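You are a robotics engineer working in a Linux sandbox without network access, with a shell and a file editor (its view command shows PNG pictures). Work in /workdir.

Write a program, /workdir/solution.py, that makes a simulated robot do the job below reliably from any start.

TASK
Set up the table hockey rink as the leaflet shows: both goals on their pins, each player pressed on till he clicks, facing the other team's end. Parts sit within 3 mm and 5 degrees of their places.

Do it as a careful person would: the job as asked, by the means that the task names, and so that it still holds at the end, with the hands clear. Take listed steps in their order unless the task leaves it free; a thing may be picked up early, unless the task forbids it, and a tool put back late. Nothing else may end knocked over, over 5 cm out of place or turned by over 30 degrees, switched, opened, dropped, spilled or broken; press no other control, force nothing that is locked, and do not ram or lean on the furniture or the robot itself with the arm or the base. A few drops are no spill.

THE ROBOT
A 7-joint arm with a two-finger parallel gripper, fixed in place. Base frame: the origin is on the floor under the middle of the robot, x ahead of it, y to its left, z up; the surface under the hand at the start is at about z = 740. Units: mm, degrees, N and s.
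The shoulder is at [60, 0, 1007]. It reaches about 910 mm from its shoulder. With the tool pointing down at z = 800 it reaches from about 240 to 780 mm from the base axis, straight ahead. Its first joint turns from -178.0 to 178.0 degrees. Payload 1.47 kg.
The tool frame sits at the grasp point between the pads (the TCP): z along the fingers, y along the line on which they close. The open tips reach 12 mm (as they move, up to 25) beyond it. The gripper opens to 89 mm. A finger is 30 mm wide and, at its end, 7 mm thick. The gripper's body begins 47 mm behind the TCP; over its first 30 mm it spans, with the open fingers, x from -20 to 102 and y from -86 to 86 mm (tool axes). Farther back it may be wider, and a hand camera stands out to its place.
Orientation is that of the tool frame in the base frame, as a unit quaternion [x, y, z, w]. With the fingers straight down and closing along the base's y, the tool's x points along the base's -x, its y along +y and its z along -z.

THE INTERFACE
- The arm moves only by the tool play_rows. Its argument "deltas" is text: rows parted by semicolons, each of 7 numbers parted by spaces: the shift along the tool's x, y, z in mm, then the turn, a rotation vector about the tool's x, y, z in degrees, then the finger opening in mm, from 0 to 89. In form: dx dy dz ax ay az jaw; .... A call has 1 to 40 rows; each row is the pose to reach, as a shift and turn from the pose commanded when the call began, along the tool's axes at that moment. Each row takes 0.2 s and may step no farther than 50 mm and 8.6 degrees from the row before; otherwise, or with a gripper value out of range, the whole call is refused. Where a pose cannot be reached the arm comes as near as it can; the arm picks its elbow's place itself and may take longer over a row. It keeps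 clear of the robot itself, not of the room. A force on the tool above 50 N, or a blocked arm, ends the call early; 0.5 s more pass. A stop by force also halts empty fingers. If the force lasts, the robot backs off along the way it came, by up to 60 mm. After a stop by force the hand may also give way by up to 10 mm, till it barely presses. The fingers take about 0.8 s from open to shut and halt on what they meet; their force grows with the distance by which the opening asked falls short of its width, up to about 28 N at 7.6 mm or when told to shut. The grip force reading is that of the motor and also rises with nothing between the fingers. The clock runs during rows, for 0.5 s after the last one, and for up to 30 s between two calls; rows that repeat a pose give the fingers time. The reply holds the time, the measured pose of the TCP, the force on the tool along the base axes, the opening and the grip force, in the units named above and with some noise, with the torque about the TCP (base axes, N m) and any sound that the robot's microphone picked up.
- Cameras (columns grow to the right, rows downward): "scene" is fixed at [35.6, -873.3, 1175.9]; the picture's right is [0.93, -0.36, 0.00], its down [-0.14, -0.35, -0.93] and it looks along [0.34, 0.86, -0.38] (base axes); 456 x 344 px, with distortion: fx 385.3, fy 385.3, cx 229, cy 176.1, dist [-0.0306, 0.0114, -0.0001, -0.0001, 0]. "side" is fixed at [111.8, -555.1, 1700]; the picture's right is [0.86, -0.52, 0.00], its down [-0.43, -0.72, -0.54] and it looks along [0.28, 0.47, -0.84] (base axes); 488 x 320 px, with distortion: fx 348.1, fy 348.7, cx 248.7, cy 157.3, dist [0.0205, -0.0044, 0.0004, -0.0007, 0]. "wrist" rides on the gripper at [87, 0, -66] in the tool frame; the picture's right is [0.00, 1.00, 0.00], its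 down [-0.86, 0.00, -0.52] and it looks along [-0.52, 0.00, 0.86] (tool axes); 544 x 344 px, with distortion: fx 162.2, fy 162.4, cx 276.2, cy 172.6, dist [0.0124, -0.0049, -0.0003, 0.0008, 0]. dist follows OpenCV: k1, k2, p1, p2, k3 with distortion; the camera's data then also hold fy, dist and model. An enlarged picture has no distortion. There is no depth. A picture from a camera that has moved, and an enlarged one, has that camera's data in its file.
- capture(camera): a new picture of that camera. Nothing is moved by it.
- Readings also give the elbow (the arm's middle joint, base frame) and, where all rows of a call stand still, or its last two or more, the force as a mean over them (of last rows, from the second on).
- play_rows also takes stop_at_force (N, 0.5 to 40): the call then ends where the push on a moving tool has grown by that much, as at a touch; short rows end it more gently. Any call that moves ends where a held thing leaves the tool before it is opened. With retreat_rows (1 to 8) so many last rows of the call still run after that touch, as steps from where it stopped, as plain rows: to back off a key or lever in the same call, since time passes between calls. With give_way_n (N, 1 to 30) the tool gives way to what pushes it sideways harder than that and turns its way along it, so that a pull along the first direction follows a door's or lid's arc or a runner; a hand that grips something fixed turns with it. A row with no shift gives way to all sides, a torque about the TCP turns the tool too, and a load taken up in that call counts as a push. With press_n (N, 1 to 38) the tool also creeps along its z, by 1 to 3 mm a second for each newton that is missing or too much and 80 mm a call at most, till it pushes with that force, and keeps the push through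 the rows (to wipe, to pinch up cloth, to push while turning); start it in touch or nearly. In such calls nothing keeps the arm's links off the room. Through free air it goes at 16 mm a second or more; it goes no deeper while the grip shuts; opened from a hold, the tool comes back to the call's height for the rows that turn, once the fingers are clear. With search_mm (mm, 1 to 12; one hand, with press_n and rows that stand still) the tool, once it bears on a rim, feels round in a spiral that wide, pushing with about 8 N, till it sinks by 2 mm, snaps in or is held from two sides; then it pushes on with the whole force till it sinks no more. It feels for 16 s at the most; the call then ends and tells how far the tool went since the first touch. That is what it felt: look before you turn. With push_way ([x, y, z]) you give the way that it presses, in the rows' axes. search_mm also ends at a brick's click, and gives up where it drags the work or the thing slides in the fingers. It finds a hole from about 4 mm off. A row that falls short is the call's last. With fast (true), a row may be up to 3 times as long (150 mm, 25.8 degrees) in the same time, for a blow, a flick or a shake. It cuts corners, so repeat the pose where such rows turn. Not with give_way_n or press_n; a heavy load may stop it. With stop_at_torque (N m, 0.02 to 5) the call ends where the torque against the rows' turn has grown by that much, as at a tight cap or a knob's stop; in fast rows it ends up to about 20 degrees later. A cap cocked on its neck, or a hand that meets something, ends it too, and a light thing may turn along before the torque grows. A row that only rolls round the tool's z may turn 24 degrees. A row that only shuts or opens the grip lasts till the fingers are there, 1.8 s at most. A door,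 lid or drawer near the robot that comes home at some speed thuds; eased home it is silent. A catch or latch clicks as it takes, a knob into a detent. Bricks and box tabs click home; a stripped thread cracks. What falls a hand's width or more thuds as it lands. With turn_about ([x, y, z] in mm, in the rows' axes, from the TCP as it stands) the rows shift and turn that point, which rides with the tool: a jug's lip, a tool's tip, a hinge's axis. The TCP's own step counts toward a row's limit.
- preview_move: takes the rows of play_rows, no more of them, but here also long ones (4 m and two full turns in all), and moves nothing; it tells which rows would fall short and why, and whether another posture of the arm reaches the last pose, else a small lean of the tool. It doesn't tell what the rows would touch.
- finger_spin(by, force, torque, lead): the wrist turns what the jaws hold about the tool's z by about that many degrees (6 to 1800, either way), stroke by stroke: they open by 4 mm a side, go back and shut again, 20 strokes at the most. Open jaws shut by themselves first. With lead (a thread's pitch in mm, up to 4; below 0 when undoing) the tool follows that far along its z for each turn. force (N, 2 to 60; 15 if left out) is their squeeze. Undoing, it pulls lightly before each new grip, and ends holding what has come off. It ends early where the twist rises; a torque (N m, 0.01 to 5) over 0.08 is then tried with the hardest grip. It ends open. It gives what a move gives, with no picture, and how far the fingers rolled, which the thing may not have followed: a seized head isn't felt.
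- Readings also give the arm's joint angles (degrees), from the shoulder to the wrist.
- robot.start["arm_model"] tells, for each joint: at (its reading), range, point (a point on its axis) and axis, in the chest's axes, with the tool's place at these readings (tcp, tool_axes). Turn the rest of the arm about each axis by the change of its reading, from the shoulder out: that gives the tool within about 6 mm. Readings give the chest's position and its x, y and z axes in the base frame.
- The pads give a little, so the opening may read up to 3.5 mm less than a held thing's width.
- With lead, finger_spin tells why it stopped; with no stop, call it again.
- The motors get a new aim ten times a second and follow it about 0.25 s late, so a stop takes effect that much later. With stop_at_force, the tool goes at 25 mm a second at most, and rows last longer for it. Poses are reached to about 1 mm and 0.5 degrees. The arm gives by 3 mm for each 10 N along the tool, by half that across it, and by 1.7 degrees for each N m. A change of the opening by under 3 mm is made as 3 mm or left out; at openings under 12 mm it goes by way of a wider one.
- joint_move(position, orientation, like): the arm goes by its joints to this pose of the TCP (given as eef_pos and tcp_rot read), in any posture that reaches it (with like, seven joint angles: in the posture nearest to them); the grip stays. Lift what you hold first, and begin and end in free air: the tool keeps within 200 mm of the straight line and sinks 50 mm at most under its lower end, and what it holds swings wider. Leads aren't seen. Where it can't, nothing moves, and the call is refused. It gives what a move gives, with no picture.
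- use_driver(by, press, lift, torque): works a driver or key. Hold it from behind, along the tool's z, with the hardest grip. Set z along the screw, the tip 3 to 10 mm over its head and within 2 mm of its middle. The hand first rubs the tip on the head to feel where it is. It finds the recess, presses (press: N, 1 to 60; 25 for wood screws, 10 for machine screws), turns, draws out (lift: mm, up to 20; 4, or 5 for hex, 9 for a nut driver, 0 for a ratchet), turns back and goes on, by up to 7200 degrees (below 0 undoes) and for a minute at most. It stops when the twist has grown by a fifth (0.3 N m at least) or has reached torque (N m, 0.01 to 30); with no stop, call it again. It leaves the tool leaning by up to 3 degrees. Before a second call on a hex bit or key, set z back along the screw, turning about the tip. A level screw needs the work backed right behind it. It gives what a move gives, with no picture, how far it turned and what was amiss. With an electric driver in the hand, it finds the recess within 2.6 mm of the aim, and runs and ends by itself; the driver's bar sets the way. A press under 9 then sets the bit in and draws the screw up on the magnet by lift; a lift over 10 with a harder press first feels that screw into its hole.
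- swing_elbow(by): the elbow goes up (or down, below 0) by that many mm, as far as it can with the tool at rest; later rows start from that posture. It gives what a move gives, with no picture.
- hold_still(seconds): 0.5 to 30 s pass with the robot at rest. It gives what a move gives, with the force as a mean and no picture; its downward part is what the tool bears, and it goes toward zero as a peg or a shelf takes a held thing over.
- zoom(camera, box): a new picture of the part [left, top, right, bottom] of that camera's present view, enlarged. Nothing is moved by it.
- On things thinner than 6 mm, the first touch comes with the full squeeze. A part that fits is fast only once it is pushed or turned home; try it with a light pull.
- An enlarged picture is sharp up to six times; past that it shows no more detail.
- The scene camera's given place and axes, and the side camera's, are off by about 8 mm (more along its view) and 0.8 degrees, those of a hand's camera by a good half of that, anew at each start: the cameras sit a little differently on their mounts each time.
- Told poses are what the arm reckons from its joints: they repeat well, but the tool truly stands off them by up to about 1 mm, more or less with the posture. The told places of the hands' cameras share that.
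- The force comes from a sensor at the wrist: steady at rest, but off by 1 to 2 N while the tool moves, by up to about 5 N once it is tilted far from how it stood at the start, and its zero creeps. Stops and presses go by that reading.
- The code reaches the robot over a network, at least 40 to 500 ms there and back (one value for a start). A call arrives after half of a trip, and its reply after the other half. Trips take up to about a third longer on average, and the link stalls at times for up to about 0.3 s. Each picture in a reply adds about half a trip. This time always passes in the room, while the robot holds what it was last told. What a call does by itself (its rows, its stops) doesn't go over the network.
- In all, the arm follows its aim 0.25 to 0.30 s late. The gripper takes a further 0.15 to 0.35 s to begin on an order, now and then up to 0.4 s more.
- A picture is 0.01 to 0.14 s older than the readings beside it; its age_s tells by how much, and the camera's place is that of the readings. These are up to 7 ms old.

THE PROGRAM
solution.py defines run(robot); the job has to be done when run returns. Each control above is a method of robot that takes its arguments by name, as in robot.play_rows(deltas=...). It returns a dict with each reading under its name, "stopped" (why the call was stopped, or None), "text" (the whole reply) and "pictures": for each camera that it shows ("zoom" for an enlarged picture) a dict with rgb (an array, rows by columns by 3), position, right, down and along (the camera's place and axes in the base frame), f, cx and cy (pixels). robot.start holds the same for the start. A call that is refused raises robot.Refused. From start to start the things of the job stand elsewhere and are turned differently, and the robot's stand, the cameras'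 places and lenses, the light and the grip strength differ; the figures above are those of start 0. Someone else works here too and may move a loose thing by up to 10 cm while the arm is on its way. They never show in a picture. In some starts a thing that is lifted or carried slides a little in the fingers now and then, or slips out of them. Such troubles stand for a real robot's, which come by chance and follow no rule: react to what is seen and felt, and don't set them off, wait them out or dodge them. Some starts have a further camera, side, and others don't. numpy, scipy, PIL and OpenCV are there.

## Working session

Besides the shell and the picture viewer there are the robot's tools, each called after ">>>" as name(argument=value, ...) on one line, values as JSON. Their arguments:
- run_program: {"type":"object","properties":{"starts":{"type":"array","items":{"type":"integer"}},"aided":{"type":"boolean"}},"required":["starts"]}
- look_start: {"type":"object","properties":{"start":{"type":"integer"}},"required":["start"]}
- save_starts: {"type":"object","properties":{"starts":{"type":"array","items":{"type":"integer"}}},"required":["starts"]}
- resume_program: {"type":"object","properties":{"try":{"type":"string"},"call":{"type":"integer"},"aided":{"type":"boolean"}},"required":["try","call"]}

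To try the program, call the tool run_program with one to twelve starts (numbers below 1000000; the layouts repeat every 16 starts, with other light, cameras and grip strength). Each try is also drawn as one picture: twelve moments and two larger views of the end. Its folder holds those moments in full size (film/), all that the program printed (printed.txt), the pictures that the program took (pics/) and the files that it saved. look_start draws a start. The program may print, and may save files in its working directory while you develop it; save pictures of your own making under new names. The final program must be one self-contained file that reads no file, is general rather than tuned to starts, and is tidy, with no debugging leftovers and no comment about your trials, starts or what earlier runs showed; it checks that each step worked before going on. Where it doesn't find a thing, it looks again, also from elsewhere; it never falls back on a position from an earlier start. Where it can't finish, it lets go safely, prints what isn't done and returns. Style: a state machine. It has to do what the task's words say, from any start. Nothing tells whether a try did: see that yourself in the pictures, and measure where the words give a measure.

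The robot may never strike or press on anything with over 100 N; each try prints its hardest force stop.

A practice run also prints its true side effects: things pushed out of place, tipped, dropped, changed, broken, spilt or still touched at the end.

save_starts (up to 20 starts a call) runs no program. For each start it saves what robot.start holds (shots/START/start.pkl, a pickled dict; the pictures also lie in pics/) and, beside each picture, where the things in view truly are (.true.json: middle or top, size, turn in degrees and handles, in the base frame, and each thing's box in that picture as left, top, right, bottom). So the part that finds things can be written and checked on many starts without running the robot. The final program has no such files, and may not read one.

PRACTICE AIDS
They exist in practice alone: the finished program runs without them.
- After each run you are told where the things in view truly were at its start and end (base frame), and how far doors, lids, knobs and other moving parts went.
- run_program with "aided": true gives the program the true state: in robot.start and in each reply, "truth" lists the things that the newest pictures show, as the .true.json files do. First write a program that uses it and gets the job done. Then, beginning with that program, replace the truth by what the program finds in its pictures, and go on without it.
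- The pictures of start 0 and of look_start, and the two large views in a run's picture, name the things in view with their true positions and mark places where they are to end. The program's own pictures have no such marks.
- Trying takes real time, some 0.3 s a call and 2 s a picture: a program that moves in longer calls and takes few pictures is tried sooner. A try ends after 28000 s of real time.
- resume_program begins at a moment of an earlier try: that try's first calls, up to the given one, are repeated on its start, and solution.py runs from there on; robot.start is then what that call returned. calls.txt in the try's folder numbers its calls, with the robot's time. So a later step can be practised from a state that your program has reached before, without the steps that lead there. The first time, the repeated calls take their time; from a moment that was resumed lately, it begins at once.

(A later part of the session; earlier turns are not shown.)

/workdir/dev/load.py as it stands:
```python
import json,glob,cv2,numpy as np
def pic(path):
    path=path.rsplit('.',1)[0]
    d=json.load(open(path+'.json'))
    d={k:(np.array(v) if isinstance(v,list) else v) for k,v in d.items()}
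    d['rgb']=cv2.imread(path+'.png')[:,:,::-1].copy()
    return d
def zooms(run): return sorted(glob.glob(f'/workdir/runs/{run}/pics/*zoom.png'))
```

```bash
cd /workdir; cat src/40_arm* src/45_eye*
```

```text
# ---------------------------------------------------------------- the arm

SHOULDER = np.array([60.0, 0.0, 1007.0])
WIDE_OPEN, BUMP_FORCE = 89.0, 9.0


class Setback(Exception):
    """A step did not work."""


class Shortfall(Setback):
    """The arm does not get there from its present posture."""


def bearing(point):
    return heading(np.asarray(point)[:2] - SHOULDER[:2])


def span(point):
    return float(np.linalg.norm(np.asarray(point)[:2] - SHOULDER[:2]))


def around_base(angle, distance, z):
    return np.r_[SHOULDER[:2] + distance * turn(EZ, angle)[:2, 0], z]


def pointing_down(yaw, lean=0.0):
    """Tool orientation with the camera on the side yaw; a lean swings the fingers toward that side."""
    return turn(EZ, yaw) @ turn(EX, 180) @ turn(EY, lean)


def yaw_of(tool):
    """Yaw of the upright tool orientation that is nearest to this one."""
    return np.degrees(np.arctan2(tool[1, 0] + tool[0, 1], tool[0, 0] - tool[1, 1]))


def twist_of(tool):
    """How far the camera side is turned away from pointing outward; the last joint turns against it."""
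    return wrap(yaw_of(tool) - bearing(tool[:3, 3]))


def blend(start, end, fractions, sweep):
    """Tool poses between two, turning the way that keeps the last joint within its range.

    The way is straight or, with sweep, goes round the base."""
    ends = np.array([(*p[:3, 3], bearing(p[:3, 3]), span(p[:3, 3]), bearing(p[:3, 3]) + twist_of(p))
                     for p in (start, end)])
    first, last = (turn(EZ, -yaw) @ at(pose, 0) for yaw, pose in zip(ends[:, 5], (start, end)))
    lean = to_steps(inverse(first) @ last)[3:]
    poses = []
    for t in fractions:
        x, y, z, angle, distance, yaw = (1 - t) * ends[0] + t * ends[1]
        poses.append(at(turn(EZ, yaw) @ first @ turn(t * lean), around_base(angle, distance, z) if sweep else (x, y, z)))
    return poses


def subdivide(poses, step, angle, sweep=False):
    """The path through the poses, after the first, in steps of at most so many mm and degrees."""
    path = []
    for start, end in zip(poses, poses[1:]):
        probes = blend(start, end, np.linspace(0, 1, 5), sweep)
        gaps = np.array([np.linalg.norm(to_steps(inverse(a) @ b).reshape(2, 3), axis=1)
                         for a, b in zip(probes, probes[1:])])
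        count = max(1, int(np.ceil(len(gaps) * (gaps / (step, angle)).max())))
        path += blend(start, end, np.arange(1, count + 1) / count, sweep)
    return path


def tip_length(opening):
    """How far the finger tips reach beyond the TCP; they swing on an arc."""
    return np.sqrt(54.7 ** 2 - (opening / 2 - 9.5) ** 2) - 30


def gripper_boxes(opening):
    """Finger tips, fingers, knuckles, links, body (two), back box, camera and flange as (low, high) in the tool frame."""
    tip, half = tip_length(opening), opening / 2
    return np.array([((-15, -half - 7, tip - 17), (15, half + 7, tip)),
                     ((-15, -half - 15, tip - 45), (15, half + 15, tip - 17)),
                     ((-18, -half - 30, -47), (18, half + 30, tip - 45)),
                     ((-20, -half - 42, -97), (20, half + 42, -47)),
                     ((-26, -49, -85), (26, 49, -47)),
                     ((-39, -50, -160), (39, 50, -85)),
                     ((-58, -20, -130), (-25, 20, -84)),
                     ((20, -19, -138), (105, 19, -57)),
                     ((-56, -56, -290), (56, 56, -160))])


def corners_of(box):
    return np.array(list(itertools.product(*np.transpose(box))))


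class Chain:
    """The arm's joints: tells beforehand which poses it reaches, elbow up, and where its links then are."""

    ELBOW, WRIST, MOVING = 3, 5, [0, 1, 3, 4, 5, 6]

    def __init__(self, start, tool):
        model = start["arm_model"]
        self.zero, self.tool = np.array(model["at"]), tool
        self.points = np.array(model["point"]) + start["chest position"]
        self.axes = np.array([unit(axis) for axis in model["axis"]])
        self.low, self.high = np.array(model["range"]).T + [[5], [-5]]
        self.low[[1, self.ELBOW, self.WRIST]] = -45, 38, 6
        self.high[self.ELBOW] += 2

    def forward(self, angles):
        frame = np.tile(np.eye(4), (len(angles), 1, 1))
        step, points, axes = frame.copy(), [], []
        for point, axis, change in zip(self.points, self.axes, np.radians(angles - self.zero).T):
            points.append(frame[:, :3, :3] @ point + frame[:, :3, 3])
            axes.append(frame[:, :3, :3] @ axis)
            step[:, :3, :3] = Rotation.from_rotvec(np.outer(change, axis)).as_matrix()
            step[:, :3, 3] = point - step[:, :3, :3] @ point
            frame = frame @ step
        return frame @ self.tool, np.stack(points, 1), np.stack(axes, 1)

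    def solve(self, poses):
        """For each pose the joint angles, whether they reach it, and the places of the joints."""
        poses, lever = np.array(poses), 200.0
        angles = np.array([(bearing(p[:3, 3]), 20, 0, 100, 0, 70, -twist_of(p)) for p in poses])
        for _ in range(24):
            angles = np.clip(angles, self.low, self.high)
            tools, points, axes = self.forward(angles)
            tilt = Rotation.from_matrix(poses[:, :3, :3] @ tools[:, :3, :3].transpose(0, 2, 1)).as_rotvec()
            errors = np.c_[poses[:, :3, 3] - tools[:, :3, 3], lever * tilt]
            rates = np.concatenate([np.cross(axes, tools[:, None, :3, 3] - points), lever * axes], 2)[:, self.MOVING]
            change = np.linalg.solve(rates @ rates.transpose(0, 2, 1) + 60 * np.eye(6), rates @ errors[..., None])[..., 0]
            angles[:, self.MOVING] += np.degrees(change / np.maximum(1, np.abs(change).max(1, keepdims=True) / 0.4))
        return angles, np.linalg.norm(errors, axis=1) < 1.0, points


class Arm:
    """Moves the tool to poses in the base frame and keeps the last readings."""

    def __init__(self, robot):
        self.robot = robot
        self.opening, self.clicks = WIDE_OPEN, 0
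        self.note(robot.start)
        self.chain = Chain(robot.start, self.pose)

    def note(self, reply):
        self.pose = shift(reply["eef_pos"])
        self.pose[:3, :3] = Rotation.from_quat(reply["tcp_rot"]).as_matrix()
        self.angles, self.elbow = np.array(reply["joint angles"]), reply["elbow"]
        self.width, self.stopped = reply["width"], reply["stopped"]
        self.force = np.array(reply.get("mean force", reply["wrist_force"]), float)
        self.clicks += any(sound in str(reply.get("heard")) for sound in ("snap", "click"))

    def rows(self, origin, path):
        return ";".join(" ".join(f"{v:.3f}" for v in (*to_steps(inverse(origin) @ pose), self.opening))
                        for pose in path)

    def play(self, path, **options):
        """Follows the path and comes to rest; tells whether it got through."""
        path = path + path[-1:] * 2
        origin = self.pose
        while path:
            count = next((k for k, pose in enumerate(path[:40])
                          if np.linalg.norm(to_steps(inverse(origin) @ pose)[3:]) > 150), min(len(path), 40))
            self.note(self.robot.play_rows(deltas=self.rows(origin, path[:count]), **options))
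            origin, path = path[count - 1], path[count:]
            if self.stopped or not self.is_at(origin, 20):
                return False
        return True

    def is_at(self, pose, within):
        error = to_steps(inverse(self.pose) @ pose)
        return np.linalg.norm(error[:3]) < within and np.linalg.norm(error[3:]) < max(within / 2, 1.0)

    def follow(self, path, guarded=False):
        """Follows a path that should be free; after a bump it goes back a little the way it came."""
        trail = [self.pose] + path
        through = self.play(path, **({"stop_at_force": BUMP_FORCE} if guarded else {}))
        if "left the tool" in str(self.stopped):
            raise Setback("the part has slipped out")
        if self.stopped or np.linalg.norm(self.force) > BUMP_FORCE:
            trail = subdivide(trail, 6, 1.5)
            here = int(np.argmin([np.linalg.norm(to_steps(inverse(self.pose) @ pose)) for pose in trail]))
            self.play(subdivide([self.pose, *trail[max(here - 5, 0):here + 1][::-1]], 6, 1.5))
            raise Setback("the hand touched something")
        if not through:
            raise Shortfall("the arm fell short")

    def move(self, *poses, step=30.0, within=2.5):
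        self.follow(subdivide([self.pose, *poses], step, 7.5))
        self.settle(poses[-1], within)

    def settle(self, pose, within):
        for _ in range(2):
            if not self.is_at(pose, within):
                self.follow(subdivide([self.pose, pose], 10, 7.5))
        if not self.is_at(pose, 4):
            raise Shortfall("the arm fell short")

    def feel(self, *poses, force, step):
        """Goes through the poses; tells whether it touched something on the way."""
        self.play(subdivide([self.pose, *poses], step, 3), stop_at_force=force)
        return bool(self.stopped)

    def nudge(self, offset):
        self.play(subdivide([self.pose, shift(offset) @ self.pose], 6, 7.5))

    def grip(self, opening):
        self.opening = opening
        self.play([self.pose] * 2)

    def jump(self, pose):
        """Goes to the pose by the joints, into the elbow-up posture."""
        self.note(self.robot.joint_move(position=pose[:3, 3].tolist(),
                                        orientation=Rotation.from_matrix(pose[:3, :3]).as_quat().tolist(),
                                        like=self.chain.solve([pose])[0][0].tolist()))

    @property
    def is_turned_over(self):
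        """Whether the shoulder joints have gone round, so that the first nears its end straight ahead."""
        return abs(self.angles[2]) > 90

    def raise_elbow(self):
        if self.chain.solve([self.pose])[2][0, Chain.ELBOW, 2] - self.elbow[2] > 25:
            self.note(self.robot.swing_elbow(by=250))
# ---------------------------------------------------------------- the hand camera

class Eye:
    """Takes pictures with the hand camera and learns how that camera really sits on its mount."""

    def __init__(self, robot, arm):
        self.robot, self.arm = robot, arm
        picture = robot.start["pictures"]["wrist"]
        self.told = inverse(arm.pose) @ camera_pose(picture)
        self.focal, self.centre = picture["f"], np.array([picture["cx"], picture["cy"]])
        self.size = np.array(picture["rgb"].shape[1::-1], float)
        self.mount, self.balance = np.eye(4), np.ones(3)

    @property
    def in_tool(self):
        return self.told @ self.mount

    def look(self, point=None, extent=None):
        """The whole view, or so many mm around a point; what the gripper hides is blanked."""
        corner, size = np.zeros(2), self.size
        if point is not None:
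            seen = apply(inverse(self.arm.pose @ self.in_tool), point)
            depth = max(seen[2], 10.0)
            size = self.size * np.clip(self.focal * extent * np.linalg.norm(seen) / depth ** 2 / self.size[1], 1 / 6, 1)
            corner = np.clip(self.centre + self.focal * seen[:2] / depth - size / 2, 0, self.size - size)
        reply = self.robot.zoom(camera="wrist", box=np.r_[corner, corner + size].round(2).tolist())
        view = View(reply["pictures"]["zoom"], self.mount, self.balance)
        boxes = gripper_boxes(np.clip(self.arm.width, 0, WIDE_OPEN))
        for box, side in itertools.product(boxes[:3], (1, -1)):
            finger = corners_of(box)
            finger[:, 1] = side * np.maximum(finger[:, 1], self.arm.width / 2)
            view.blank(apply(self.arm.pose, finger))
        for box in boxes[3:6]:
            view.blank(apply(self.arm.pose, corners_of(box)))
        return view

    def calibrate(self, views, rink, reaches):
        """Fits the camera's mount and the rink's pose together to views of the markings; returns that pose."""
        for reach in reaches:
            found = [edges for edges in (find_edges(view, MARKINGS, rink, reach) for view in views) if edges]
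            if not found:
                break
            weights = np.concatenate([edges.weights for edges in found])

            def changed(steps):
                return self.mount @ from_steps(steps[:6]), moved(rink, np.r_[steps[6:9], 0, 0, steps[9]], np.zeros(3))

            def misses(mount, pose):
                return np.concatenate([edges.misses(inverse(edges.view.told @ mount) @ pose) for edges in found])

            def residuals(steps):
                mount, pose = changed(steps)
                return np.r_[soft * misses(mount, pose), to_steps(mount) * (0.3, 0.3, 0.3, 2, 2, 2), 0.02 * steps]

            for scale in (1.0, 0.6, 0.4):
                soft = soften(misses(self.mount, rink), weights, scale * max(reach, 1.5))
                self.mount, rink = changed(solve_step(residuals, 10))
            for view in views:
                view.pose = view.told @ self.mount
        return rink

    def balance_on(self, views, rink):
        """Takes the colour cast from the ice, which is neutral."""
        spots = apply(rink, np.stack(np.meshgrid(np.arange(-130, 131, 13), np.arange(-110, 111, 11), 0), -1)[:, :, 0])
        colours = np.vstack([view.sample(view.rgb, view.project(spots)).reshape(-1, 3) for view in views])
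        colours = colours[(colours.min(1) > 70) & (colours.max(1) < 240)]
        if len(colours) > 50:
            self.balance = self.balance / np.clip(np.median(colours / colours.mean(1, keepdims=True), 0), 0.85, 1.15)


# ---------------------------------------------------------------- finding the rink and the leaflet

def flat_prior(pose, firmness):
    """Keeps a fit level and at the height of this pose, and holds it there with the given firmness."""
    return lambda other: to_steps(inverse(pose) @ other) * (firmness, firmness, 30, 100, 100, 3 * firmness)


def team_ends(view, rink):
    """Above zero if the handles and the discs have the colours that this pose of the rink asks for."""
    spots = [(team, corners.mean(0) + (np.sign(corners[0, 0]) * 12, 0, 3)) for team, corners in HANDLES]
    spots += [(team, (side * x, side * y, 0)) for side, team in SIDES for x, y in RED_PINS]
    redness = cv2.GaussianBlur((view.maps[RED] - view.maps[BLUE]) * view.free, (0, 0), 2)
    values = view.sample(redness, view.project(apply(rink, [[point for _, point in spots]])))[0]
    return float(values @ [1 if team == RED else -1 for team, _ in spots])


def search_rink(view, level):
    """The pose of the rink that fits the picture best, and its support."""
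    cell, half = 6.0, 56
    grid = np.stack(np.meshgrid(np.arange(-450, 1250, cell), np.arange(-1100, 1100, cell), level), -1)[:, :, 0]
    pixels = view.project(grid)
    free = view.sample(view.free, pixels)
    merit = np.dstack([(2 * view.sample(view.maps[WHITE], pixels) - 1) * free,
                       view.sample(view.maps[CREASE], pixels) * free])
    local = np.abs(np.stack(np.meshgrid(*[cell * np.arange(-half, half + 1)] * 2), -1))
    crease = np.linalg.norm(local - (177.5, 0), axis=2) < 37
    inside, near = (np.all(local < RINK_HALF + extra, axis=2) for extra in (0, 40))
    template = np.dstack([1.0 * (inside & ~crease) - 1.0 * (near & ~inside), 12.0 * crease]).astype(np.float32)
    guesses = []
    for yaw in range(0, 180, 3):
        turned = cv2.warpAffine(template, cv2.getRotationMatrix2D((half, half), -yaw, 1), template.shape[:2])
        _, score, _, (column, row) = cv2.minMaxLoc(cv2.matchTemplate(merit, turned, cv2.TM_CCORR))
        guesses.append((score, shift(grid[row + half, column + half]) @ turn(EZ, yaw)))
    fits = [fit_pose(MARKINGS, guess @ turn(EZ, flip), [view], (20, 14, 9, 5, 3), flat_prior(guess @ turn(EZ, flip), 0))
            for _, guess in sorted(guesses, key=lambda guess: -guess[0])[:4] for flip in (0, 180)]
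    rink, support = max(fits, key=lambda fit: fit[1])
    return (rink if team_ends(view, rink) > 0 else rink @ turn(EZ, 180)), support


def leaflet_pose(behind, offset, distance, yaw):
    """Frame at the middle of the leaflet's lower edge, x along that edge and y up the sheet."""
    return behind @ shift(offset, distance, -ICE_HEIGHT) @ turn(EZ, yaw) @ turn(EX, 90 - LEAFLET_LEAN)


def search_leaflet(view, behind):
    """The leaflet's pose and how clearly its outline stands out; behind is the rink's frame with y away."""
    half = LEAFLET_WIDTH / 2

    def outline(inset):
        return np.vstack([np.linspace((-half + 10, inset, 0), (half - 10, inset, 0), 30)]
                         + [np.linspace((x, 10, 0), (x, 170, 0), 15) for x in (inset - half, half - inset)])

    r, g, b = np.moveaxis(view.rgb, -1, 0)
    paleness = cv2.dilate(b / (r + 15) * ramp(g, 30, 90), np.ones((2, 2)))
    slides = np.arange(-300, 301, 4.0)
    best = (0.0, None)
    for distance, yaw in itertools.product(range(150, 331, 4), range(-16, 17, 2)):
        pose = leaflet_pose(behind, 0, distance, yaw)
        inner, outer = (view.project(apply(pose, outline(inset) + slides[:, None, None] * EX)) for inset in (5, -6))
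        rise = (view.sample(paleness, inner) - view.sample(paleness, outer)) * view.sample(view.free, outer)
        scores = np.clip(rise / 0.15, -0.5, 1).mean(1)
        if scores.max() > best[0]:
            best = (float(scores.max()), pose @ shift(slides[scores.argmax()], 0, 0))
    return best[1], best[0]
```

```bash
cd /workdir; cat src/30_view*; cat dev/trace.py; cat dev/replay.py; cat dev/show.sh; cat dev/ed.py
```

```text
# ---------------------------------------------------------------- pictures

class View:
    """An undistorted picture of the hand camera, with a map of how well each pixel fits each colour."""

    def __init__(self, picture, mount, balance=1.0):
        self.told = camera_pose(picture)
        self.pose = self.told @ mount
        self.focal = float(picture["f"])
        self.centre = np.array([picture["cx"], picture["cy"]], float)
        self.rgb = cv2.GaussianBlur((picture["rgb"] * np.float32(balance)).astype(np.float32), (0, 0), 0.8)
        self.size = np.array(self.rgb.shape[1::-1])
        self.free = np.ones(self.rgb.shape[:2], np.float32)
        self.maps = colour_maps(self.rgb)

    def cover(self, corners, margin=0.0):
        """Mask of the pixels that a convex solid, grown by the margin, covers."""
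        seen = apply(inverse(self.pose), corners)
        front, back = seen[seen[:, 2] > 5], seen[seen[:, 2] <= 5]
        mask = np.zeros(self.free.shape, np.uint8)
        if len(front):
            a, b = np.repeat(front, len(back), 0), np.tile(back, (len(front), 1))
            cut = a + (b - a) * (a[:, 2:] - 5) / (a[:, 2:] - b[:, 2:])
            outline = cv2.convexHull(np.clip(self.pixels(np.r_[front, cut]), -3e4, 3e4).round().astype(np.int32))
            cv2.fillConvexPoly(mask, outline, 1)
            cv2.polylines(mask, [outline], True, 1, int(min(2 * margin * self.focal / front[:, 2].mean(), 99)) + 1)
        return mask > 0

    def blank(self, corners, margin=0.0):
        self.free[self.cover(corners, margin)] = 0

    def fork(self):
        """The same view, to blank other things in."""
        other = copy.copy(self)
        other.free = self.free.copy()
        return other

    def distance(self, point):
        return np.linalg.norm(self.pose[:3, 3] - point)

    def shows(self, point):
        pixel = self.project(point)
        return apply(inverse(self.pose), point)[2] > 20 and np.all((pixel > 0) & (pixel < self.size))

    def steepness(self, point):
        return 90 - angle_between(self.pose[:3, 3] - point, EZ)

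    def pixels(self, in_camera):
        return self.centre + self.focal * in_camera[..., :2] / np.maximum(in_camera[..., 2:], 1e-3)

    def project(self, points):
        return self.pixels(apply(inverse(self.pose), points))

    def on_level(self, pixels, z):
        """The points at height z that these pixels show."""
        flat = (np.asarray(pixels, float) - self.centre) / self.focal
        rays = np.concatenate([flat, np.ones(flat.shape[:-1] + (1,))], -1) @ self.pose[:3, :3].T
        return self.pose[:3, 3] + rays * ((z - self.pose[2, 3]) / rays[..., 2:])

    def sample(self, image, pixels):
        pixels = np.clip(pixels, -9, 9999).astype(np.float32)
        return cv2.remap(image, pixels[..., 0], pixels[..., 1], cv2.INTER_LINEAR)


def camera_pose(picture):
    pose = shift(picture["position"])
    axes = np.column_stack([picture["right"], picture["down"], picture["along"]])
    pose[:3, :3] = Rotation.from_matrix(axes).as_matrix()
    return pose


def colour_maps(rgb):
    r, g, b = np.moveaxis(rgb, -1, 0)
    most, least = rgb.max(-1), rgb.min(-1)
    light = max(float(np.percentile(most, 60)), 60.0)
    maps = np.zeros((BACKGROUND + 1,) + r.shape, np.float32)
    maps[RED] = ramp((r - np.maximum(g, b)) / (r + 25), 0.33, 0.55)
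    maps[BLUE] = ramp((b - np.maximum(r, g)) / (b + 25), 0.25, 0.42)
    maps[BLACK] = ramp(most / light, 0.6, 0.3) * ramp((most - least) / light, 0.2, 0.08)
    maps[WHITE] = ramp(least / light, 0.45, 0.85) * ramp(least / (most + 1), 0.55, 0.75)
    maps[STICK] = ((ramp((g - b) / light, 0.25, 0.6) + ramp((g - b) / (g + 25), 0.08, 0.26)) / 2
                   * ramp((r - g) / (r + 25), 0.36, 0.26))
    maps[CREASE] = ramp((g - r) / (g + 25), 0.07, 0.2) * ramp((b - g) / (b + 25), 0.36, 0.26) * ramp(b - g, 0, 10)
    maps[NET] = maps[WHITE]
    return maps


@dataclass
class Edges:
    """Outline points of a model and the lines in a picture on which they were found."""
    view: View
    points: np.ndarray
    normals: np.ndarray
    targets: np.ndarray
    weights: np.ndarray
    mm_per_pixel: np.ndarray
    colours: np.ndarray

    def misses(self, in_camera):
        pixels = self.view.pixels(apply(in_camera, self.points))
        return ((pixels * self.normals).sum(1) - self.targets) * self.mm_per_pixel


def find_edges(view, model, pose, reach):
    """Searches up to reach mm across the model's outline for the change of colour that belongs there."""
    in_camera = inverse(view.pose) @ pose
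    points, outward, inner, outer = model.edges(in_camera)
    seen = apply(in_camera, points)
    pixels = view.pixels(seen)
    keep = np.all((pixels > 3) & (pixels < view.size - 4), axis=1)
    keep[keep] = view.free[pixels[keep, 1].astype(int), pixels[keep, 0].astype(int)] > 0
    if keep.sum() < 8:
        return None
    points, outward, inner, outer, seen, pixels = (v[keep] for v in (points, outward, inner, outer, seen, pixels))
    along = view.pixels(apply(in_camera, points + 0.1 * np.cross(outward, points - inverse(in_camera)[:3, 3])
                              / seen[:, 2:])) - pixels
    normals = np.column_stack([along[:, 1], -along[:, 0]]) / np.linalg.norm(along, axis=1, keepdims=True)
    across = ((view.pixels(apply(in_camera, points + 0.1 * outward)) - pixels) * normals).sum(1)
    normals *= np.sign(across)[:, None]
    mm_per_pixel = 0.1 / np.abs(across)
    step = float(np.clip(0.15 / np.median(mm_per_pixel), 0.5, 1.5))
    span, gap = int(np.ceil(max(reach / np.median(mm_per_pixel), 1.5) / step)), 3
    offsets = step * np.arange(-span - gap, span + gap + 1)
    line = pixels[:, None] + offsets[None, :, None] * normals[:, None]
    rise = np.zeros(line.shape[:2], np.float32)
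    for colour in np.unique(np.r_[inner, outer]):
        rise += view.sample(view.maps[colour], line) * ((outer == colour) * 1.0 - (inner == colour))[:, None]
    fitting = np.clip(rise[:, 2 * gap:] - rise[:, :-2 * gap], 0, 1)
    fitting *= view.sample(view.free, line).min(1, keepdims=True) > 0.5 if reach < 1 else 1
    profile = view.sample(view.rgb, line)
    slope = np.linalg.norm(profile[:, 2:] - profile[:, :-2], axis=2)
    score = (fitting + 0.03) * np.sqrt(slope[:, gap - 1:1 - gap])
    score *= np.exp(-0.5 * (offsets[gap:-gap] / (span * step)) ** 2)
    rows, best = np.arange(len(points)), score.argmax(1)
    around = best[:, None] + gap - 1 + np.arange(-2, 3)
    peak = slope[rows[:, None], around]
    bump = np.maximum(peak - 0.5 * peak.max(1, keepdims=True), 0) + 1e-6
    found = (bump * offsets[around + 1]).sum(1) / bump.sum(1)
    weights = ramp(fitting[rows, best], -0.05, 0.5) * ramp(peak.max(1), 3, 14)
    return Edges(view, points, normals, (pixels * normals).sum(1) + found, weights, mm_per_pixel, inner)


def soften(misses, weights, scale):
    """Weights under which least squares pays little heed to stray edges."""
    return np.sqrt(weights) / (1 + (misses / scale) ** 2)


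def solve_step(residuals, count):
    """One Gauss-Newton step from zero."""
    base = residuals(np.zeros(count))
    jacobian = np.column_stack([(residuals(1e-3 * e) - base) / 1e-3 for e in np.eye(count)])
    return np.linalg.lstsq(jacobian, -base, rcond=None)[0]


def moved(pose, steps, pivot):
    """The pose shifted and turned (base axes) about a point of the thing."""
    centre = apply(pose, pivot)
    return shift(centre) @ from_steps(steps) @ shift(-centre) @ pose


def fit_pose(model, pose, views, reaches, prior):
    """Lays the model's outline on the pictures; prior(pose) gives further residuals.

    Returns the pose and the share of the outline that was found where the pose has it."""
    support = 0.0
    for reach in reaches:
        found = [e for e in (find_edges(view, model, pose, reach) for view in views) if e]
        if not found:
            return pose, 0.0

        def misses(candidate):
            return np.concatenate([e.misses(inverse(e.view.pose) @ candidate) for e in found])

        weights = np.concatenate([e.weights for e in found])
        grain = np.median(np.concatenate([e.mm_per_pixel for e in found]))
        for scale in (1.0, 0.6, 0.4):
            soft = soften(misses(pose), weights, scale * max(reach, 2 * grain))

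            def residuals(steps):
                candidate = moved(pose, steps, model.middle)
                return np.r_[soft * misses(candidate), prior(candidate), 0.02 * steps]

            pose = moved(pose, solve_step(residuals, 6), model.middle)
        support = float(np.mean(weights * (np.abs(misses(pose)) < max(0.4, grain))))
    return pose, support




# ================================================================ development tracing
import functools, pickle, time as _time
np.set_printoptions(precision=1, suppress=True, linewidth=200)
_log = open('trace.txt', 'w'); _rec = []; _n = {'call': 0, 'pic': 0, 't': 0.0}
def LOG(*a): print(f"[{_n['call']} {_n['t']:.0f}s]", *a, file=_log, flush=True)
def _d(p): return f"{p.kind.name} {p.middle} up{p.pose[:3,2].round(2).tolist()} x{p.pose[:3,0].round(2).tolist()} s{p.support:.2f} o{p.overlap:.0f}"
def _wrap(owner, name, after=None, before=None):
    f = owner[name] if isinstance(owner, dict) else getattr(owner, name)
    @functools.wraps(f)
    def g(*a, **k):
        b = before(*a, **k) if before else None
        r = f(*a, **k)
        if after: after(r, b, *a, **k)
        return r
    if isinstance(owner, dict): owner[name] = g
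    else: setattr(owner, name, g)
class _Robot:
    def __init__(s, r): s._r = r
    def __getattr__(s, k):
        f = getattr(s._r, k)
        if k in ('start', 'Refused'): return f
        def g(**kw):
            _n['call'] += 1
            r = f(**kw)
            _n['t'] = r.get('time', _n['t'])
            if k != 'zoom':
                extra = [l[:170] for l in r['text'].split('\n') if not l.startswith(('time', 'eef', 'tcp', 'wrist_f', 'mean', 'moment', 'width', 'grip_f', 'joint a', 'elbow', 'chest', 'stops so', 'joints allow', 'stopped in row')) and l.strip()]
                st = r['stopped']
                LOG('   ', k[:5], np.array(r['eef_pos']), 'w', r['width'], 'F', np.array(r.get('mean force', r['wrist_force'])), 'q', np.array(r['joint angles']).round().astype(int).tolist(), ('TOUCH' if st and 'as much as was asked' in st else 'STOP ' + st[:150] if st else ''), extra or '')
            return r
        return g
def _snap(job):
    w = job.world
    return dict(call=_n['call'], mount=job.eye.mount, balance=job.eye.balance, rink=w.rink, leaflet=w.leaflet, tool=job.arm.pose, width=job.arm.width,
                loose=[(p.kind.name, p.pose) for p in w.loose], done=[p.done for p in w.places], unclear=list(w.unclear),
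                load=job.load and (job.load.kind.name, job.load.pose), place=job.place and w.places.index(job.place))
_job = []
def _looked(r, b, *a, **k):
    _rec.append(_snap(_job[0])); pickle.dump(_rec, open('looks.pkl', 'wb'))
_wrap(Eye, 'look', _looked)
for _s in 'find_rink calibrate find_leaflet survey choose approach take leave_stuck set_down carry_to_pins seat press_in_grip press_on_head inspect recover final_check finish'.split():
    _wrap(Job, _s, before=lambda j, _s=_s: LOG('==', _s, *([j.place, j.grasp.purpose, f'tw{twist_of(j.grasp.tool):.0f} lean{angle_between(j.grasp.tool[:3,2],-EZ):.0f} op{j.grasp.opening:.0f} c{j.grasp.cost:.1f}'] if _s in ('approach', 'take') else [])))
_G = globals()
_wrap(_G, 'search_rink', lambda r, b, *a: LOG('rink', to_steps(r[0]), round(r[1], 2)))
_wrap(_G, 'search_leaflet', lambda r, b, v, beh: LOG('leaflet', r[0] is not None and to_steps(inverse(beh) @ r[0] @ turn(EX, -63)), round(r[1], 2)))
_wrap(Eye, 'calibrate', lambda r, b, e, *a: LOG('calib', to_steps(r), to_steps(e.mount)))
_wrap(Job, 'identify', lambda r, b, j, p, c: LOG('identify', p, _d(r), 'OK' if r.trusted else 'NO', f'{_time.process_time()-b:.1f}s'), lambda *a: _time.process_time())
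_wrap(Job, 'scan', lambda r, b, j: LOG('scan', len(j.world.loose), 'loose', np.array(j.world.unclear).round().tolist()))
_wrap(Job, 'look_again', lambda r, b, j, p: LOG('look_again', r, to_steps(inverse(b) @ p.pose)), lambda j, p: p.pose)
_wrap(Job, 'measure_load', lambda r, b, j, v: LOG('load', round(r, 2), to_steps(j.load.pose @ inverse(b)), 'w', j.arm.width), lambda j, v: j.load.pose)
_wrap(Job, 'aim', lambda r, b, j: LOG('aim', to_steps(inverse(j.world.rink @ j.place.pose) @ j.target), 'held', to_steps(inverse(j.target) @ j.arm.pose @ j.load.pose)))
_wrap(Job, 'after_setback', before=lambda j, s: LOG('SETBACK in', s.__name__, __import__('sys').exc_info()[1]))
_fit = fit_pose
def fit_pose(model, pose, views, reaches, prior):
    r = _fit(model, pose, views, reaches, prior)
    who = __import__('sys')._getframe(1).f_code.co_name
    if who in ('fit_rink', 'find_rink'): LOG('fit', who, to_steps(inverse(pose) @ r[0]), round(r[1], 2))
    return r
_track = track
def track(shape, pose, view, prior):
    r = _track(shape, pose, view, prior)
    who = __import__('sys')._getframe(1).f_code.co_name
    if who in ('inspect', 'aim'): LOG('fit', who, to_steps(inverse(pose) @ r[0]), round(r[1], 2))
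    return r
_wrap(Job, 'retire', before=lambda j, t: LOG('RETIRE', j.arm.angles))
_wrap(Job, 'locate_rink', before=lambda j: LOG('LOCATE'))
_wrap(Arm, 'nudge', lambda r, b, a, o: LOG('trial lift', round(a.force[2] - __import__('sys')._getframe(2).f_locals['unloaded'], 1)) if __import__('sys')._getframe(2).f_code.co_name == 'take' else None)
if STAGE == 'stress':
    _inspect, _seen = Job.inspect, set()
    def inspect(j):
        nxt = _inspect(j)
        key = (id(j.place), j.place.done)
        if not j.place.kind.is_goal and key not in _seen and (nxt == j.press_on_head or (j.place.done and j.place.step == 1)):
            _seen.add(key); LOG('FORCED regrasp', j.place.done)
            j.world.loose.append(Part(j.place.kind, raised(j.target, 0 if j.place.done else 2))); j.place.done = False
            return j.choose
        return nxt
    Job.inspect = inspect
if STAGE == 'drop':
    _travel, _st = Job.travel, {'n': 0, 'drops': 0, 'rng': None}
    def travel(j, pose):
        if _st['rng'] is None: _st['rng'] = np.random.default_rng(int(j.robot.start['pictures']['wrist']['rgb'].sum()))
        rng = _st['rng']
        if j.load and np.linalg.norm(pose[:3, 3] - j.arm.pose[:3, 3]) > 80:
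            _st['n'] += 1
            if _st['drops'] < 4 and rng.random() < (0.5 if j.load.kind.is_goal and _st['drops'] < 1 else 0.2):
                way = route(j.world, j.arm.pose, pose, j.arm.width, j.load)
                if way is not None:
                    _st['drops'] += 1
                    path = subdivide([j.arm.pose, *way], 30, 7.5, sweep=True)
                    j.arm.follow(path[:max(1, int(rng.uniform(0.1, 1) * len(path)))])
                    LOG('FORCED drop', j.load.kind.name, j.arm.pose[:3, 3])
                    j.arm.grip(min(j.arm.width + 25, 89)); j.arm.grip(0)
                    raise Setback('the part has slipped out')
        return _travel(j, pose)
    Job.travel = travel
_print = print
def print(*a, **k):
    if k: _print(*a, **k)
    else:
        LOG('PRINT', *a)
        if str(a[0]).startswith(('Not done', 'The rink')): _print(str(a[0])[:150], 'setbacks', _job[0].setbacks)
def _leaf(r, b, j):
    if j.world.leaflet is not None: j.eye.look(apply(j.world.leaflet, (0, 150, 0)), 250)
_wrap(Job, 'find_leaflet', _leaf)
def run(robot):
    job = Job(_Robot(robot)); _job.append(job)
    pickle.dump(dict(robot.start, pictures={'wrist': robot.start['pictures']['wrist']}), open('start.pkl', 'wb'))
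    if STAGE == 'survey': job.choose = lambda: None
    try: job.run()
    finally: pickle.dump(_snap(job), open('end.pkl', 'wb')); LOG('cpu', round(_time.process_time()))
import sys,pickle,glob,os
sys.path.insert(0,'/workdir/dev')
from lib import *
from load import pic
from mont import mont
np.set_printoptions(precision=1,suppress=True,linewidth=170)
class R: pass
_r=R(); _r.start=pickle.load(open('/workdir/shots/0/start.pkl','rb')); ARM=Arm(_r)
class Run:
    def __init__(s,name):
        s.dir=sorted(glob.glob(f'/workdir/runs/{name}*'),key=len)[0]; s.looks=pickle.load(open(s.dir+'/looks.pkl','rb'))
        s.files=sorted(glob.glob(s.dir+'/pics/*zoom.png'),key=lambda f:int(os.path.basename(f).split('_')[0]))
        s.by={l['call']:(l,f) for l,f in zip(s.looks,s.files)}
    def get(s,call):
        l,f=s.by[call]; p=pic(f)
        class Rob:
            def zoom(self,**k): return {'pictures':{'zoom':p}}
        a=copy.copy(ARM); a.pose=l['tool']; a.width=l['width']; e=Eye(_r,ARM); e.arm=a; e.robot=Rob(); e.mount=l['mount']; e.balance=l['balance']
        w=World(ARM.chain); w.rink=l['rink']; w.leaflet=l['leaflet']; w.loose=[Part(KINDS[k],P) for k,P in l['loose']]
        for pl,d in zip(w.places,l['done']): pl.done=d
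        return e.look(),w,l
def draw(view,items,s=1.0,gain=1.0):
    im=np.clip(view.rgb*gain*(0.6+0.4*view.free[...,None]),0,255).astype(np.uint8)[:,:,::-1]
    im=cv2.resize(im,None,fx=s,fy=s,interpolation=cv2.INTER_CUBIC)
    for model,pose in items:
        e=find_edges(view,model,pose,0.8)
        if e:
            for p,w in zip(view.project(apply(pose,e.points)),e.weights):
                cv2.circle(im,tuple(((p+0.5)*s-0.5).round().astype(int).tolist()),1,(0,255,0) if w>0.4 else (255,0,255),-1)
    return im
#!/bin/bash
# show.sh run [from] [to] [all]: compact trace
f=$(ls -d /workdir/runs/$1 /workdir/runs/$1* 2>/dev/null | head -1)/trace.txt
awk -v a=${2:-0} -v b=${3:-99999} '{n=substr($1,2)+0} n>=a && n<=b' $f | sed -E 's/^\[([0-9]+) [0-9]+s\]/\1/; s/ +/ /g; s/\[ /[/g; s/-0\. /0 /g; s/\. / /g; s/ on the rink//' | if [ -z "$4" ]; then grep -vE '^[0-9]+ (play_|swing|joint) .*\] *$'; else cat; fi | cut -c1-230
def sub(p, old, new):
    s=open(p).read(); assert s.count(old)==1,(p,old[:60],s.count(old)); open(p,'w').write(s.replace(old,new))
def between(p,a,b,new):
    s=open(p).read(); i=s.index(a); j=s.index(b,i); open(p,'w').write(s[:i]+new+s[j:])
J,P,A,W,V,S,E,K=['/workdir/src/'+n+'.py' for n in ('70_job','60_plan','40_arm','50_world','30_view','35_search','45_eye','25_kit')]
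```

```bash
cd /workdir; ls runs | tail -30; ls runs/019* -d; grep -n "set_down\|STOP\|SETBACK\|FORCED" runs/019*6/trace.txt | cut -c1-220 | head -60
```

```text
017_start35
017_start36
017_start37
017_start38
017_start39
017_start40
017_start42
017_start43
017_start44
017_start9
018_start40
018_start45
018_start46
018_start47
018_start48
018_start49
018_start50
018_start51
018_start52
018_start53
018_start54
018_start55
019_start0
019_start1
019_start11
019_start13
019_start2
019_start4
019_start6
019_start7
runs/019_start0
runs/019_start1
runs/019_start11
runs/019_start13
runs/019_start2
runs/019_start4
runs/019_start6
runs/019_start7
63:[52 91s] FORCED drop goal [584.6 207.3 876.3]
67:[54 96s] SETBACK in carry_to_pins the part has slipped out
87:[68 122s] == set_down
95:[76 140s]     play_ [333.6 442.9 837.7] w 75.8 F [ 0.1 -0.2  0. ] q [20, 68, 21, 71, 48, 107, -136] STOP stopped in row 6: the arm was blocked (hand on something outside); the commanded pose is now the measured one ['
97:[77 142s] PRINT set_down: the hand touched something
98:[77 142s] SETBACK in set_down the hand touched something
102:[79 144s] == set_down
107:[83 149s] PRINT set_down: the arm fell short
108:[83 149s] SETBACK in set_down the arm fell short
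112:[85 151s] == set_down
117:[90 164s]     play_ [507.6 316.8 839.3] w 75.8 F [ 0.3 -0.4 -0.3] q [78, 68, -27, 74, -49, 99, 136] STOP stopped in row 7: the arm was blocked (hand on something outside); the commanded pose is now the measured one [
119:[91 166s] PRINT set_down: the hand touched something
120:[91 166s] SETBACK in set_down the hand touched something
124:[93 168s] == set_down
129:[98 181s]     play_ [508.2 290.2 832. ] w 75.8 F [-0.3 -0.1  0. ] q [-13, 37, 22, 127, 100, 71, -164] STOP stopped in row 6: the force on the tool passed its limit at 55 N (the readings are from after the stop); the 
131:[99 183s] PRINT set_down: the hand touched something
132:[99 183s] SETBACK in set_down the hand touched something
136:[101 185s] == set_down
146:[110 203s]     play_ [457.5 278.1 835. ] w 75.8 F [-0.4 -0.4 -0.2] q [73, 36, -8, 129, -93, 86, 167] STOP stopped in row 6: the arm was blocked; the commanded pose is now the measured one ['the wrist leant on somethi
148:[111 205s] PRINT set_down: the hand touched something
149:[111 205s] SETBACK in set_down the hand touched something
153:[113 207s] == set_down
157:[117 218s]     play_ [439.2 389.7 832.9] w 75.8 F [-0.3  0.4  0.1] q [0, 37, 24, 132, 116, 72, -174] STOP stopped in row 6: the force on the tool passed its limit at 50 N (the readings are from after the stop); the c
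159:[118 220s] PRINT set_down: the hand touched something
160:[118 220s] SETBACK in set_down the hand touched something
164:[120 222s] == set_down
166:[121 225s] FORCED drop goal [308.  405.4 852. ]
169:[123 229s] PRINT set_down: the part has slipped out
170:[123 229s] SETBACK in set_down the part has slipped out
191:[138 255s] == set_down
193:[139 260s] FORCED drop goal [385.5 404.  850.5]
196:[141 264s] PRINT set_down: the part has slipped out
197:[141 264s] SETBACK in set_down the part has slipped out
217:[155 288s] == set_down
278:[200 363s] == set_down
303:[219 399s] FORCED drop goal [453.1 205.6 861.9]
307:[221 404s] SETBACK in carry_to_pins the part has slipped out
365:[262 474s] == set_down
443:[322 574s] == set_down
465:[339 605s] == set_down
550:[406 709s] == set_down
623:[461 799s] == set_down
710:[530 910s] == set_down
791:[593 1021s] == set_down
857:[642 1109s] == set_down
923:[692 1194s] == set_down
```

```bash
cd /workdir; sed -n 60,166p runs/019_start6/trace.txt | cut -c1-420
```

```text
[51 88s] load 0.93 [-0.4 -0.1 -0.2 -0.  -0.7  0. ] w 65.9
[51 88s] == carry_to_pins
[52 91s]     play_ [584.6 207.3 876.3] w 65.9 F [-0.3 -0.1 -0. ] q [-5, 26, 31, 101, -15, 57, -97]  
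[52 91s] FORCED drop goal [584.6 207.3 876.3]
[53 94s]     play_ [584.7 207.3 876.3] w 88.8 F [0.1 0.2 0.1] q [-5, 26, 31, 101, -15, 57, -97]  
[54 96s]     play_ [584.7 207.3 876.3] w 0.0 F [0.2 0.2 0.1] q [-5, 26, 31, 101, -15, 57, -97]  
[54 96s] PRINT carry_to_pins: the part has slipped out
[54 96s] SETBACK in carry_to_pins the part has slipped out
[54 96s] == recover
[55 98s]     play_ [584.7 207.3 876.3] w 40.0 F [0.2 0.2 0.1] q [-5, 26, 31, 101, -15, 57, -97]  
[56 100s]     play_ [584.5 207.5 916.9] w 40.0 F [ 0.2  0.1 -0. ] q [-6, 24, 32, 98, -13, 62, -99]  
[57 105s]     play_ [526.6 186.6 948.5] w 88.8 F [ 0.4  0.1 -0.2] q [-6, -4, 27, 131, 4, 35, -2]  
[59 105s] identify [677.8 147.8 754.4] goal [654.1 154.1 760.8] up[0.04, -0.06, -1.0] x[0.42, -0.9, 0.07] s0.78 o1337 OK 1.5s
[59 105s] scan 10 loose []
[59 105s] == choose
[59 105s] == approach goal at (180, -0) on the rink stand up tw-93 lean28 op89 c2.2
[60 112s]     play_ [660.2 128.3 820.9] w 88.8 F [ 0.2 -0.  -0.5] q [-12, 42, 20, 87, 17, 58, 73]  
[61 112s] look_again True [-1.4  0.1 -0.9 -0.4  0.2  0.4]
[62 112s] scan 10 loose []
[62 112s] == take goal at (180, -0) on the rink stand up tw-94 lean28 op89 c2.2
[63 114s]     play_ [659.6 129.2 821. ] w 88.8 F [ 0.1 -0.1  0.2] q [-12, 42, 20, 88, 18, 57, 72]  
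[64 117s]     play_ [655.1 155.1 772.5] w 88.8 F [-0.2 -0.1  0.1] q [-10, 46, 21, 89, 17, 50, 74]  
[65 120s]     play_ [655.3 155.  773. ] w 75.8 F [-0.2 -0.1  0.2] q [-10, 46, 21, 89, 17, 50, 74]  
[66 121s]     play_ [654.9 155.  777.3] w 75.8 F [-0.2  0.  -0.4] q [-10, 46, 21, 90, 17, 51, 74]  
[66 121s] trial lift -0.7
[67 122s]     play_ [655.3 155.1 812.7] w 75.8 F [-0.4  0.2 -0.3] q [-10, 42, 21, 89, 17, 54, 75]  
[68 122s] load 0.84 [ -0.2   1.4   1.   -6.2  -0.1 -11.9] w 75.8
[68 122s] == set_down
[69 125s]     play_ [629.1 202.2 850.4] w 75.8 F [-0.2  0.4  0.1] q [-2, 40, 21, 82, 3, 67, 66]  
[70 129s]     play_ [590.5 256.7 849.9] w 75.8 F [ 0.1  0.1 -0.1] q [6, 35, 24, 91, -12, 61, 50]  
[71 134s]     play_ [387.9 417.8 850.7] w 75.8 F [-0.2 -0.3  0.1] q [-32, 71, 78, 117, -28, 44, -74]  
[72 136s]     play_ [332.9 439.  839.8] w 75.8 F [-0.1  0.1 -0.1] q [-12, 84, 78, 90, -21, 80, -98]  
[73 138s]     swing [332.6 438.9 840.1] w 75.8 F [-0.2  0.6 -0.1] q [27, 45, 14, 89, 40, 88, -138]  ['out of reach, approached as far as the arm can: row 1']
[74 138s] fit fit_rink [ 0.2  0.1  0.  -0.   0.   0. ] 0.63
[75 138s] load 0.96 [ 0.3 -0.4 -1.3 -0.2 -0.2 -0.5] w 75.8
[76 140s]     play_ [333.6 442.9 837.7] w 75.8 F [ 0.1 -0.2  0. ] q [20, 68, 21, 71, 48, 107, -136] STOP stopped in row 6: the arm was blocked (hand on something outside); the commanded pose is now the measured one ['the wrist leant on something, up to 45 N']
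[77 142s]     play_ [329.4 439.5 832.1] w 75.8 F [-0.3  0.  -0.3] q [21, 60, 19, 78, 44, 101, -137]  ['the wrist leant on something, up to 8 N']
[77 142s] PRINT set_down: the hand touched something
[77 142s] SETBACK in set_down the hand touched something
[77 142s] == recover
[78 144s]     play_ [329.  439.2 861.9] w 75.8 F [-0.1 -0.2 -0. ] q [20, 57, 20, 80, 45, 102, -135]  
[79 144s] load 0.97 [ 0.2  0.1  0.6 -0.5  0.  -0.5] w 75.8
[79 144s] == set_down
[80 147s]     play_ [334.1 442.8 839.9] w 75.8 F [-0.  -0.1 -0. ] q [31, 59, 18, 63, 25, 106, -137]  
[81 147s] fit fit_rink [ 0.  -0.  -0.  -0.  -0.   0.1] 0.67
[82 147s] load 0.95 [ 0.2 -0.4  0.4  0.4  0.2  0.3] w 75.8
[83 149s]     play_ [331.2 442.5 832.3] w 75.8 F [-0.1  0.4 -0.1] q [33, 91, 25, 21, 34, 132, -123]  ['out of reach, approached as far as the arm can: row 4 (row 4: the arm is stretched; short by 2.0 mm and 7.0 degrees)']
[83 149s] PRINT set_down: the arm fell short
[83 149s] SETBACK in set_down the arm fell short
[83 149s] == recover
[84 151s]     play_ [331.  442.4 862. ] w 75.8 F [ 0.  -0.1 -0.1] q [29, 81, 26, 36, 33, 127, -125]  
[85 151s] load 0.97 [ 0.2  0.3 -0.1 -0.2 -0.  -0.2] w 75.8
[85 151s] == set_down
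[86 157s]     play_ [419.2 358.6 855.5] w 75.8 F [ 0.  -0.1 -0.4] q [41, 10, 4, 128, -2, 32, 6]  
[87 162s]     play_ [503.7 314.2 838.8] w 75.8 F [-0.1 -0.2 -0.4] q [72, 46, -21, 91, -41, 80, 133]  
[88 162s] fit fit_rink [-0.4  0.3 -0.   0.  -0.   0.1] 0.54
[89 162s] load 0.93 [-0.2  0.4 -0.  -0.   0.3  0.2] w 75.8
[90 164s]     play_ [507.6 316.8 839.3] w 75.8 F [ 0.3 -0.4 -0.3] q [78, 68, -27, 74, -49, 99, 136] STOP stopped in row 7: the arm was blocked (hand on something outside); the commanded pose is now the measured one ['the wrist leant on something, up to 45 N', 'hardest press of base, trunk or arm so far: 41 N']
[91 166s]     play_ [504.8 311.9 830.6] w 75.8 F [ 0.  -0.  -0.1] q [77, 60, -24, 82, -47, 91, 136]  ['the wrist leant on something, up to 10 N', 'hardest press of base, trunk or arm so far: 41 N']
[91 166s] PRINT set_down: the hand touched something
[91 166s] SETBACK in set_down the hand touched something
[91 166s] == recover
[92 168s]     play_ [504.5 312.  860.1] w 75.8 F [ 0.  -0.1 -0.3] q [78, 56, -25, 83, -48, 92, 134]  ['hardest press of base, trunk or arm so far: 41 N']
[93 168s] load 0.96 [ 0.3 -0.2  0.3  0.2 -0.4  0.2] w 75.8
[93 168s] == set_down
[94 178s]     play_ [505.5 291.3 839.5] w 75.8 F [-0.1  0.2  0.4] q [-4, 21, 23, 130, 93, 46, -146]  ['hardest press of base, trunk or arm so far: 41 N']
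[95 179s]     play_ [505.2 291.4 839.2] w 75.8 F [-0.3  0.2  0.2] q [-4, 21, 23, 130, 93, 46, -146]  ['hardest press of base, trunk or arm so far: 41 N']
[96 179s] fit fit_rink [-1.5  2.4 -0.   0.  -0.  -0.7] 0.6
[97 179s] load 0.97 [-0.6 -0.2 -1.  -0.3  0.1 -0.5] w 75.8
[98 181s]     play_ [508.2 290.2 832. ] w 75.8 F [-0.3 -0.1  0. ] q [-13, 37, 22, 127, 100, 71, -164] STOP stopped in row 6: the force on the tool passed its limit at 55 N (the readings are from after the stop); the commanded pose is now the measured one ['hardest press of base, trunk or arm so far: 41 N']
[99 183s]     play_ [505.4 293.7 833.8] w 75.8 F [-0.3 -0.4 -0.2] q [-10, 31, 22, 129, 99, 63, -160]  ['hardest press of base, trunk or arm so far: 41 N']
[99 183s] PRINT set_down: the hand touched something
[99 183s] SETBACK in set_down the hand touched something
[99 183s] == recover
[100 185s]     play_ [505.4 293.8 863.4] w 75.8 F [-0.7  0.1  0.1] q [-11, 26, 23, 130, 99, 63, -156]  ['hardest press of base, trunk or arm so far: 41 N']
[101 185s] load 0.96 [ 0.5  0.   0.2  0.2  0.  -0.1] w 75.8
[101 185s] == set_down
[102 192s]     play_ [453.  273.5 839.6] w 75.8 F [ 0.  -0.5 -0.2] q [66, 15, -11, 136, -87, 56, 147]  ['hardest press of base, trunk or arm so far: 41 N']
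[103 192s] fit fit_rink [-2.6  4.1 -0.  -0.  -0.  -0.5] 0.51
[103 192s] LOCATE
[104 196s]     play_ [348.  313.1 947.9] w 75.8 F [ 0.1 -0.1 -0.4] q [86, -24, -38, 145, -24, 38, 19]  ['hardest press of base, trunk or arm so far: 41 N']
[105 196s] fit fit_rink [-2.2  3.8  0.   0.  -0.  -0.5] 0.71
[106 196s] rink [393.4 361.  774.7  -0.   -0.  -45.5] 0.43
[107 196s] fit fit_rink [ 0.3 -0.1  0.   0.  -0.  -0. ] 0.71
[108 201s]     play_ [453.7 277.  839.3] w 75.8 F [ 0.   0.1 -0.4] q [64, 16, -8, 135, -87, 57, 147]  ['hardest press of base, trunk or arm so far: 41 N']
[109 201s] load 0.97 [-0.2  0.7  0.3  0.2  0.1  0.5] w 75.8
[110 203s]     play_ [457.5 278.1 835. ] w 75.8 F [-0.4 -0.4 -0.2] q [73, 36, -8, 129, -93, 86, 167] STOP stopped in row 6: the arm was blocked; the commanded pose is now the measured one ['the wrist leant on something, up to 49 N', 'hardest press of base, trunk or arm so far: 41 N']
[111 205s]     play_ [456.1 277.1 832.1] w 75.8 F [-0.4  0.1  0. ] q [70, 30, -7, 132, -92, 77, 162]  ['the wrist leant on something, up to 13 N', 'hardest press of base, trunk or arm so far: 41 N']
[111 205s] PRINT set_down: the hand touched something
[111 205s] SETBACK in set_down the hand touched something
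[111 205s] == recover
[112 207s]     play_ [456.2 276.7 861.6] w 75.8 F [-0.2 -0.6 -0.4] q [70, 24, -7, 134, -92, 78, 158]  ['hardest press of base, trunk or arm so far: 41 N']
[113 207s] load 0.97 [ 0.3 -0.3 -0.1 -0.2 -0.  -0.2] w 75.8
[113 207s] == set_down
[114 216s]     play_ [438.6 385.8 839.4] w 75.8 F [-0.1  0.2 -0.3] q [8, 19, 27, 132, 113, 38, -153]  ['hardest press of base, trunk or arm so far: 41 N']
[115 216s] fit fit_rink [ 0.1 -0.1 -0.   0.  -0.   0. ] 0.66
[116 216s] load 0.97 [-0.5 -0.3 -0.7 -0.2 -0.1 -0.3] w 75.8
[117 218s]     play_ [439.2 389.7 832.9] w 75.8 F [-0.3  0.4  0.1] q [0, 37, 24, 132, 116, 72, -174] STOP stopped in row 6: the force on the tool passed its limit at 50 N (the readings are from after the stop); the commanded pose is now the measured one ['the wrist leant on something, up to 40 N', 'hardest press of base, trunk or arm so far: 41 N']
[118 220s]     play_ [438.8 388.2 831.9] w 75.8 F [-0.6  0.1 -0.1] q [2, 30, 24, 134, 118, 62, -169]  ['the wrist leant on something, up to 17 N', 'hardest press of base, trunk or arm so far: 41 N']
[118 220s] PRINT set_down: the hand touched something
[118 220s] SETBACK in set_down the hand touched something
[118 220s] == recover
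[119 222s]     play_ [438.6 388.5 861. ] w 75.8 F [-0.1  0.1  0.1] q [2, 25, 25, 136, 118, 62, -165]  ['hardest press of base, trunk or arm so far: 41 N']
[120 222s] load 0.96 [ 0.2  0.1  0.4  0.2 -0.2  0.4] w 75.8
[120 222s] == set_down
[121 225s]     play_ [308.  405.4 852. ] w 75.8 F [-0.2  0.1  0.3] q [9, 17, 27, 136, 83, 56, -148]  ['hardest press of base, trunk or arm so far: 41 N']
[121 225s] FORCED drop goal [308.  405.4 852. ]
```

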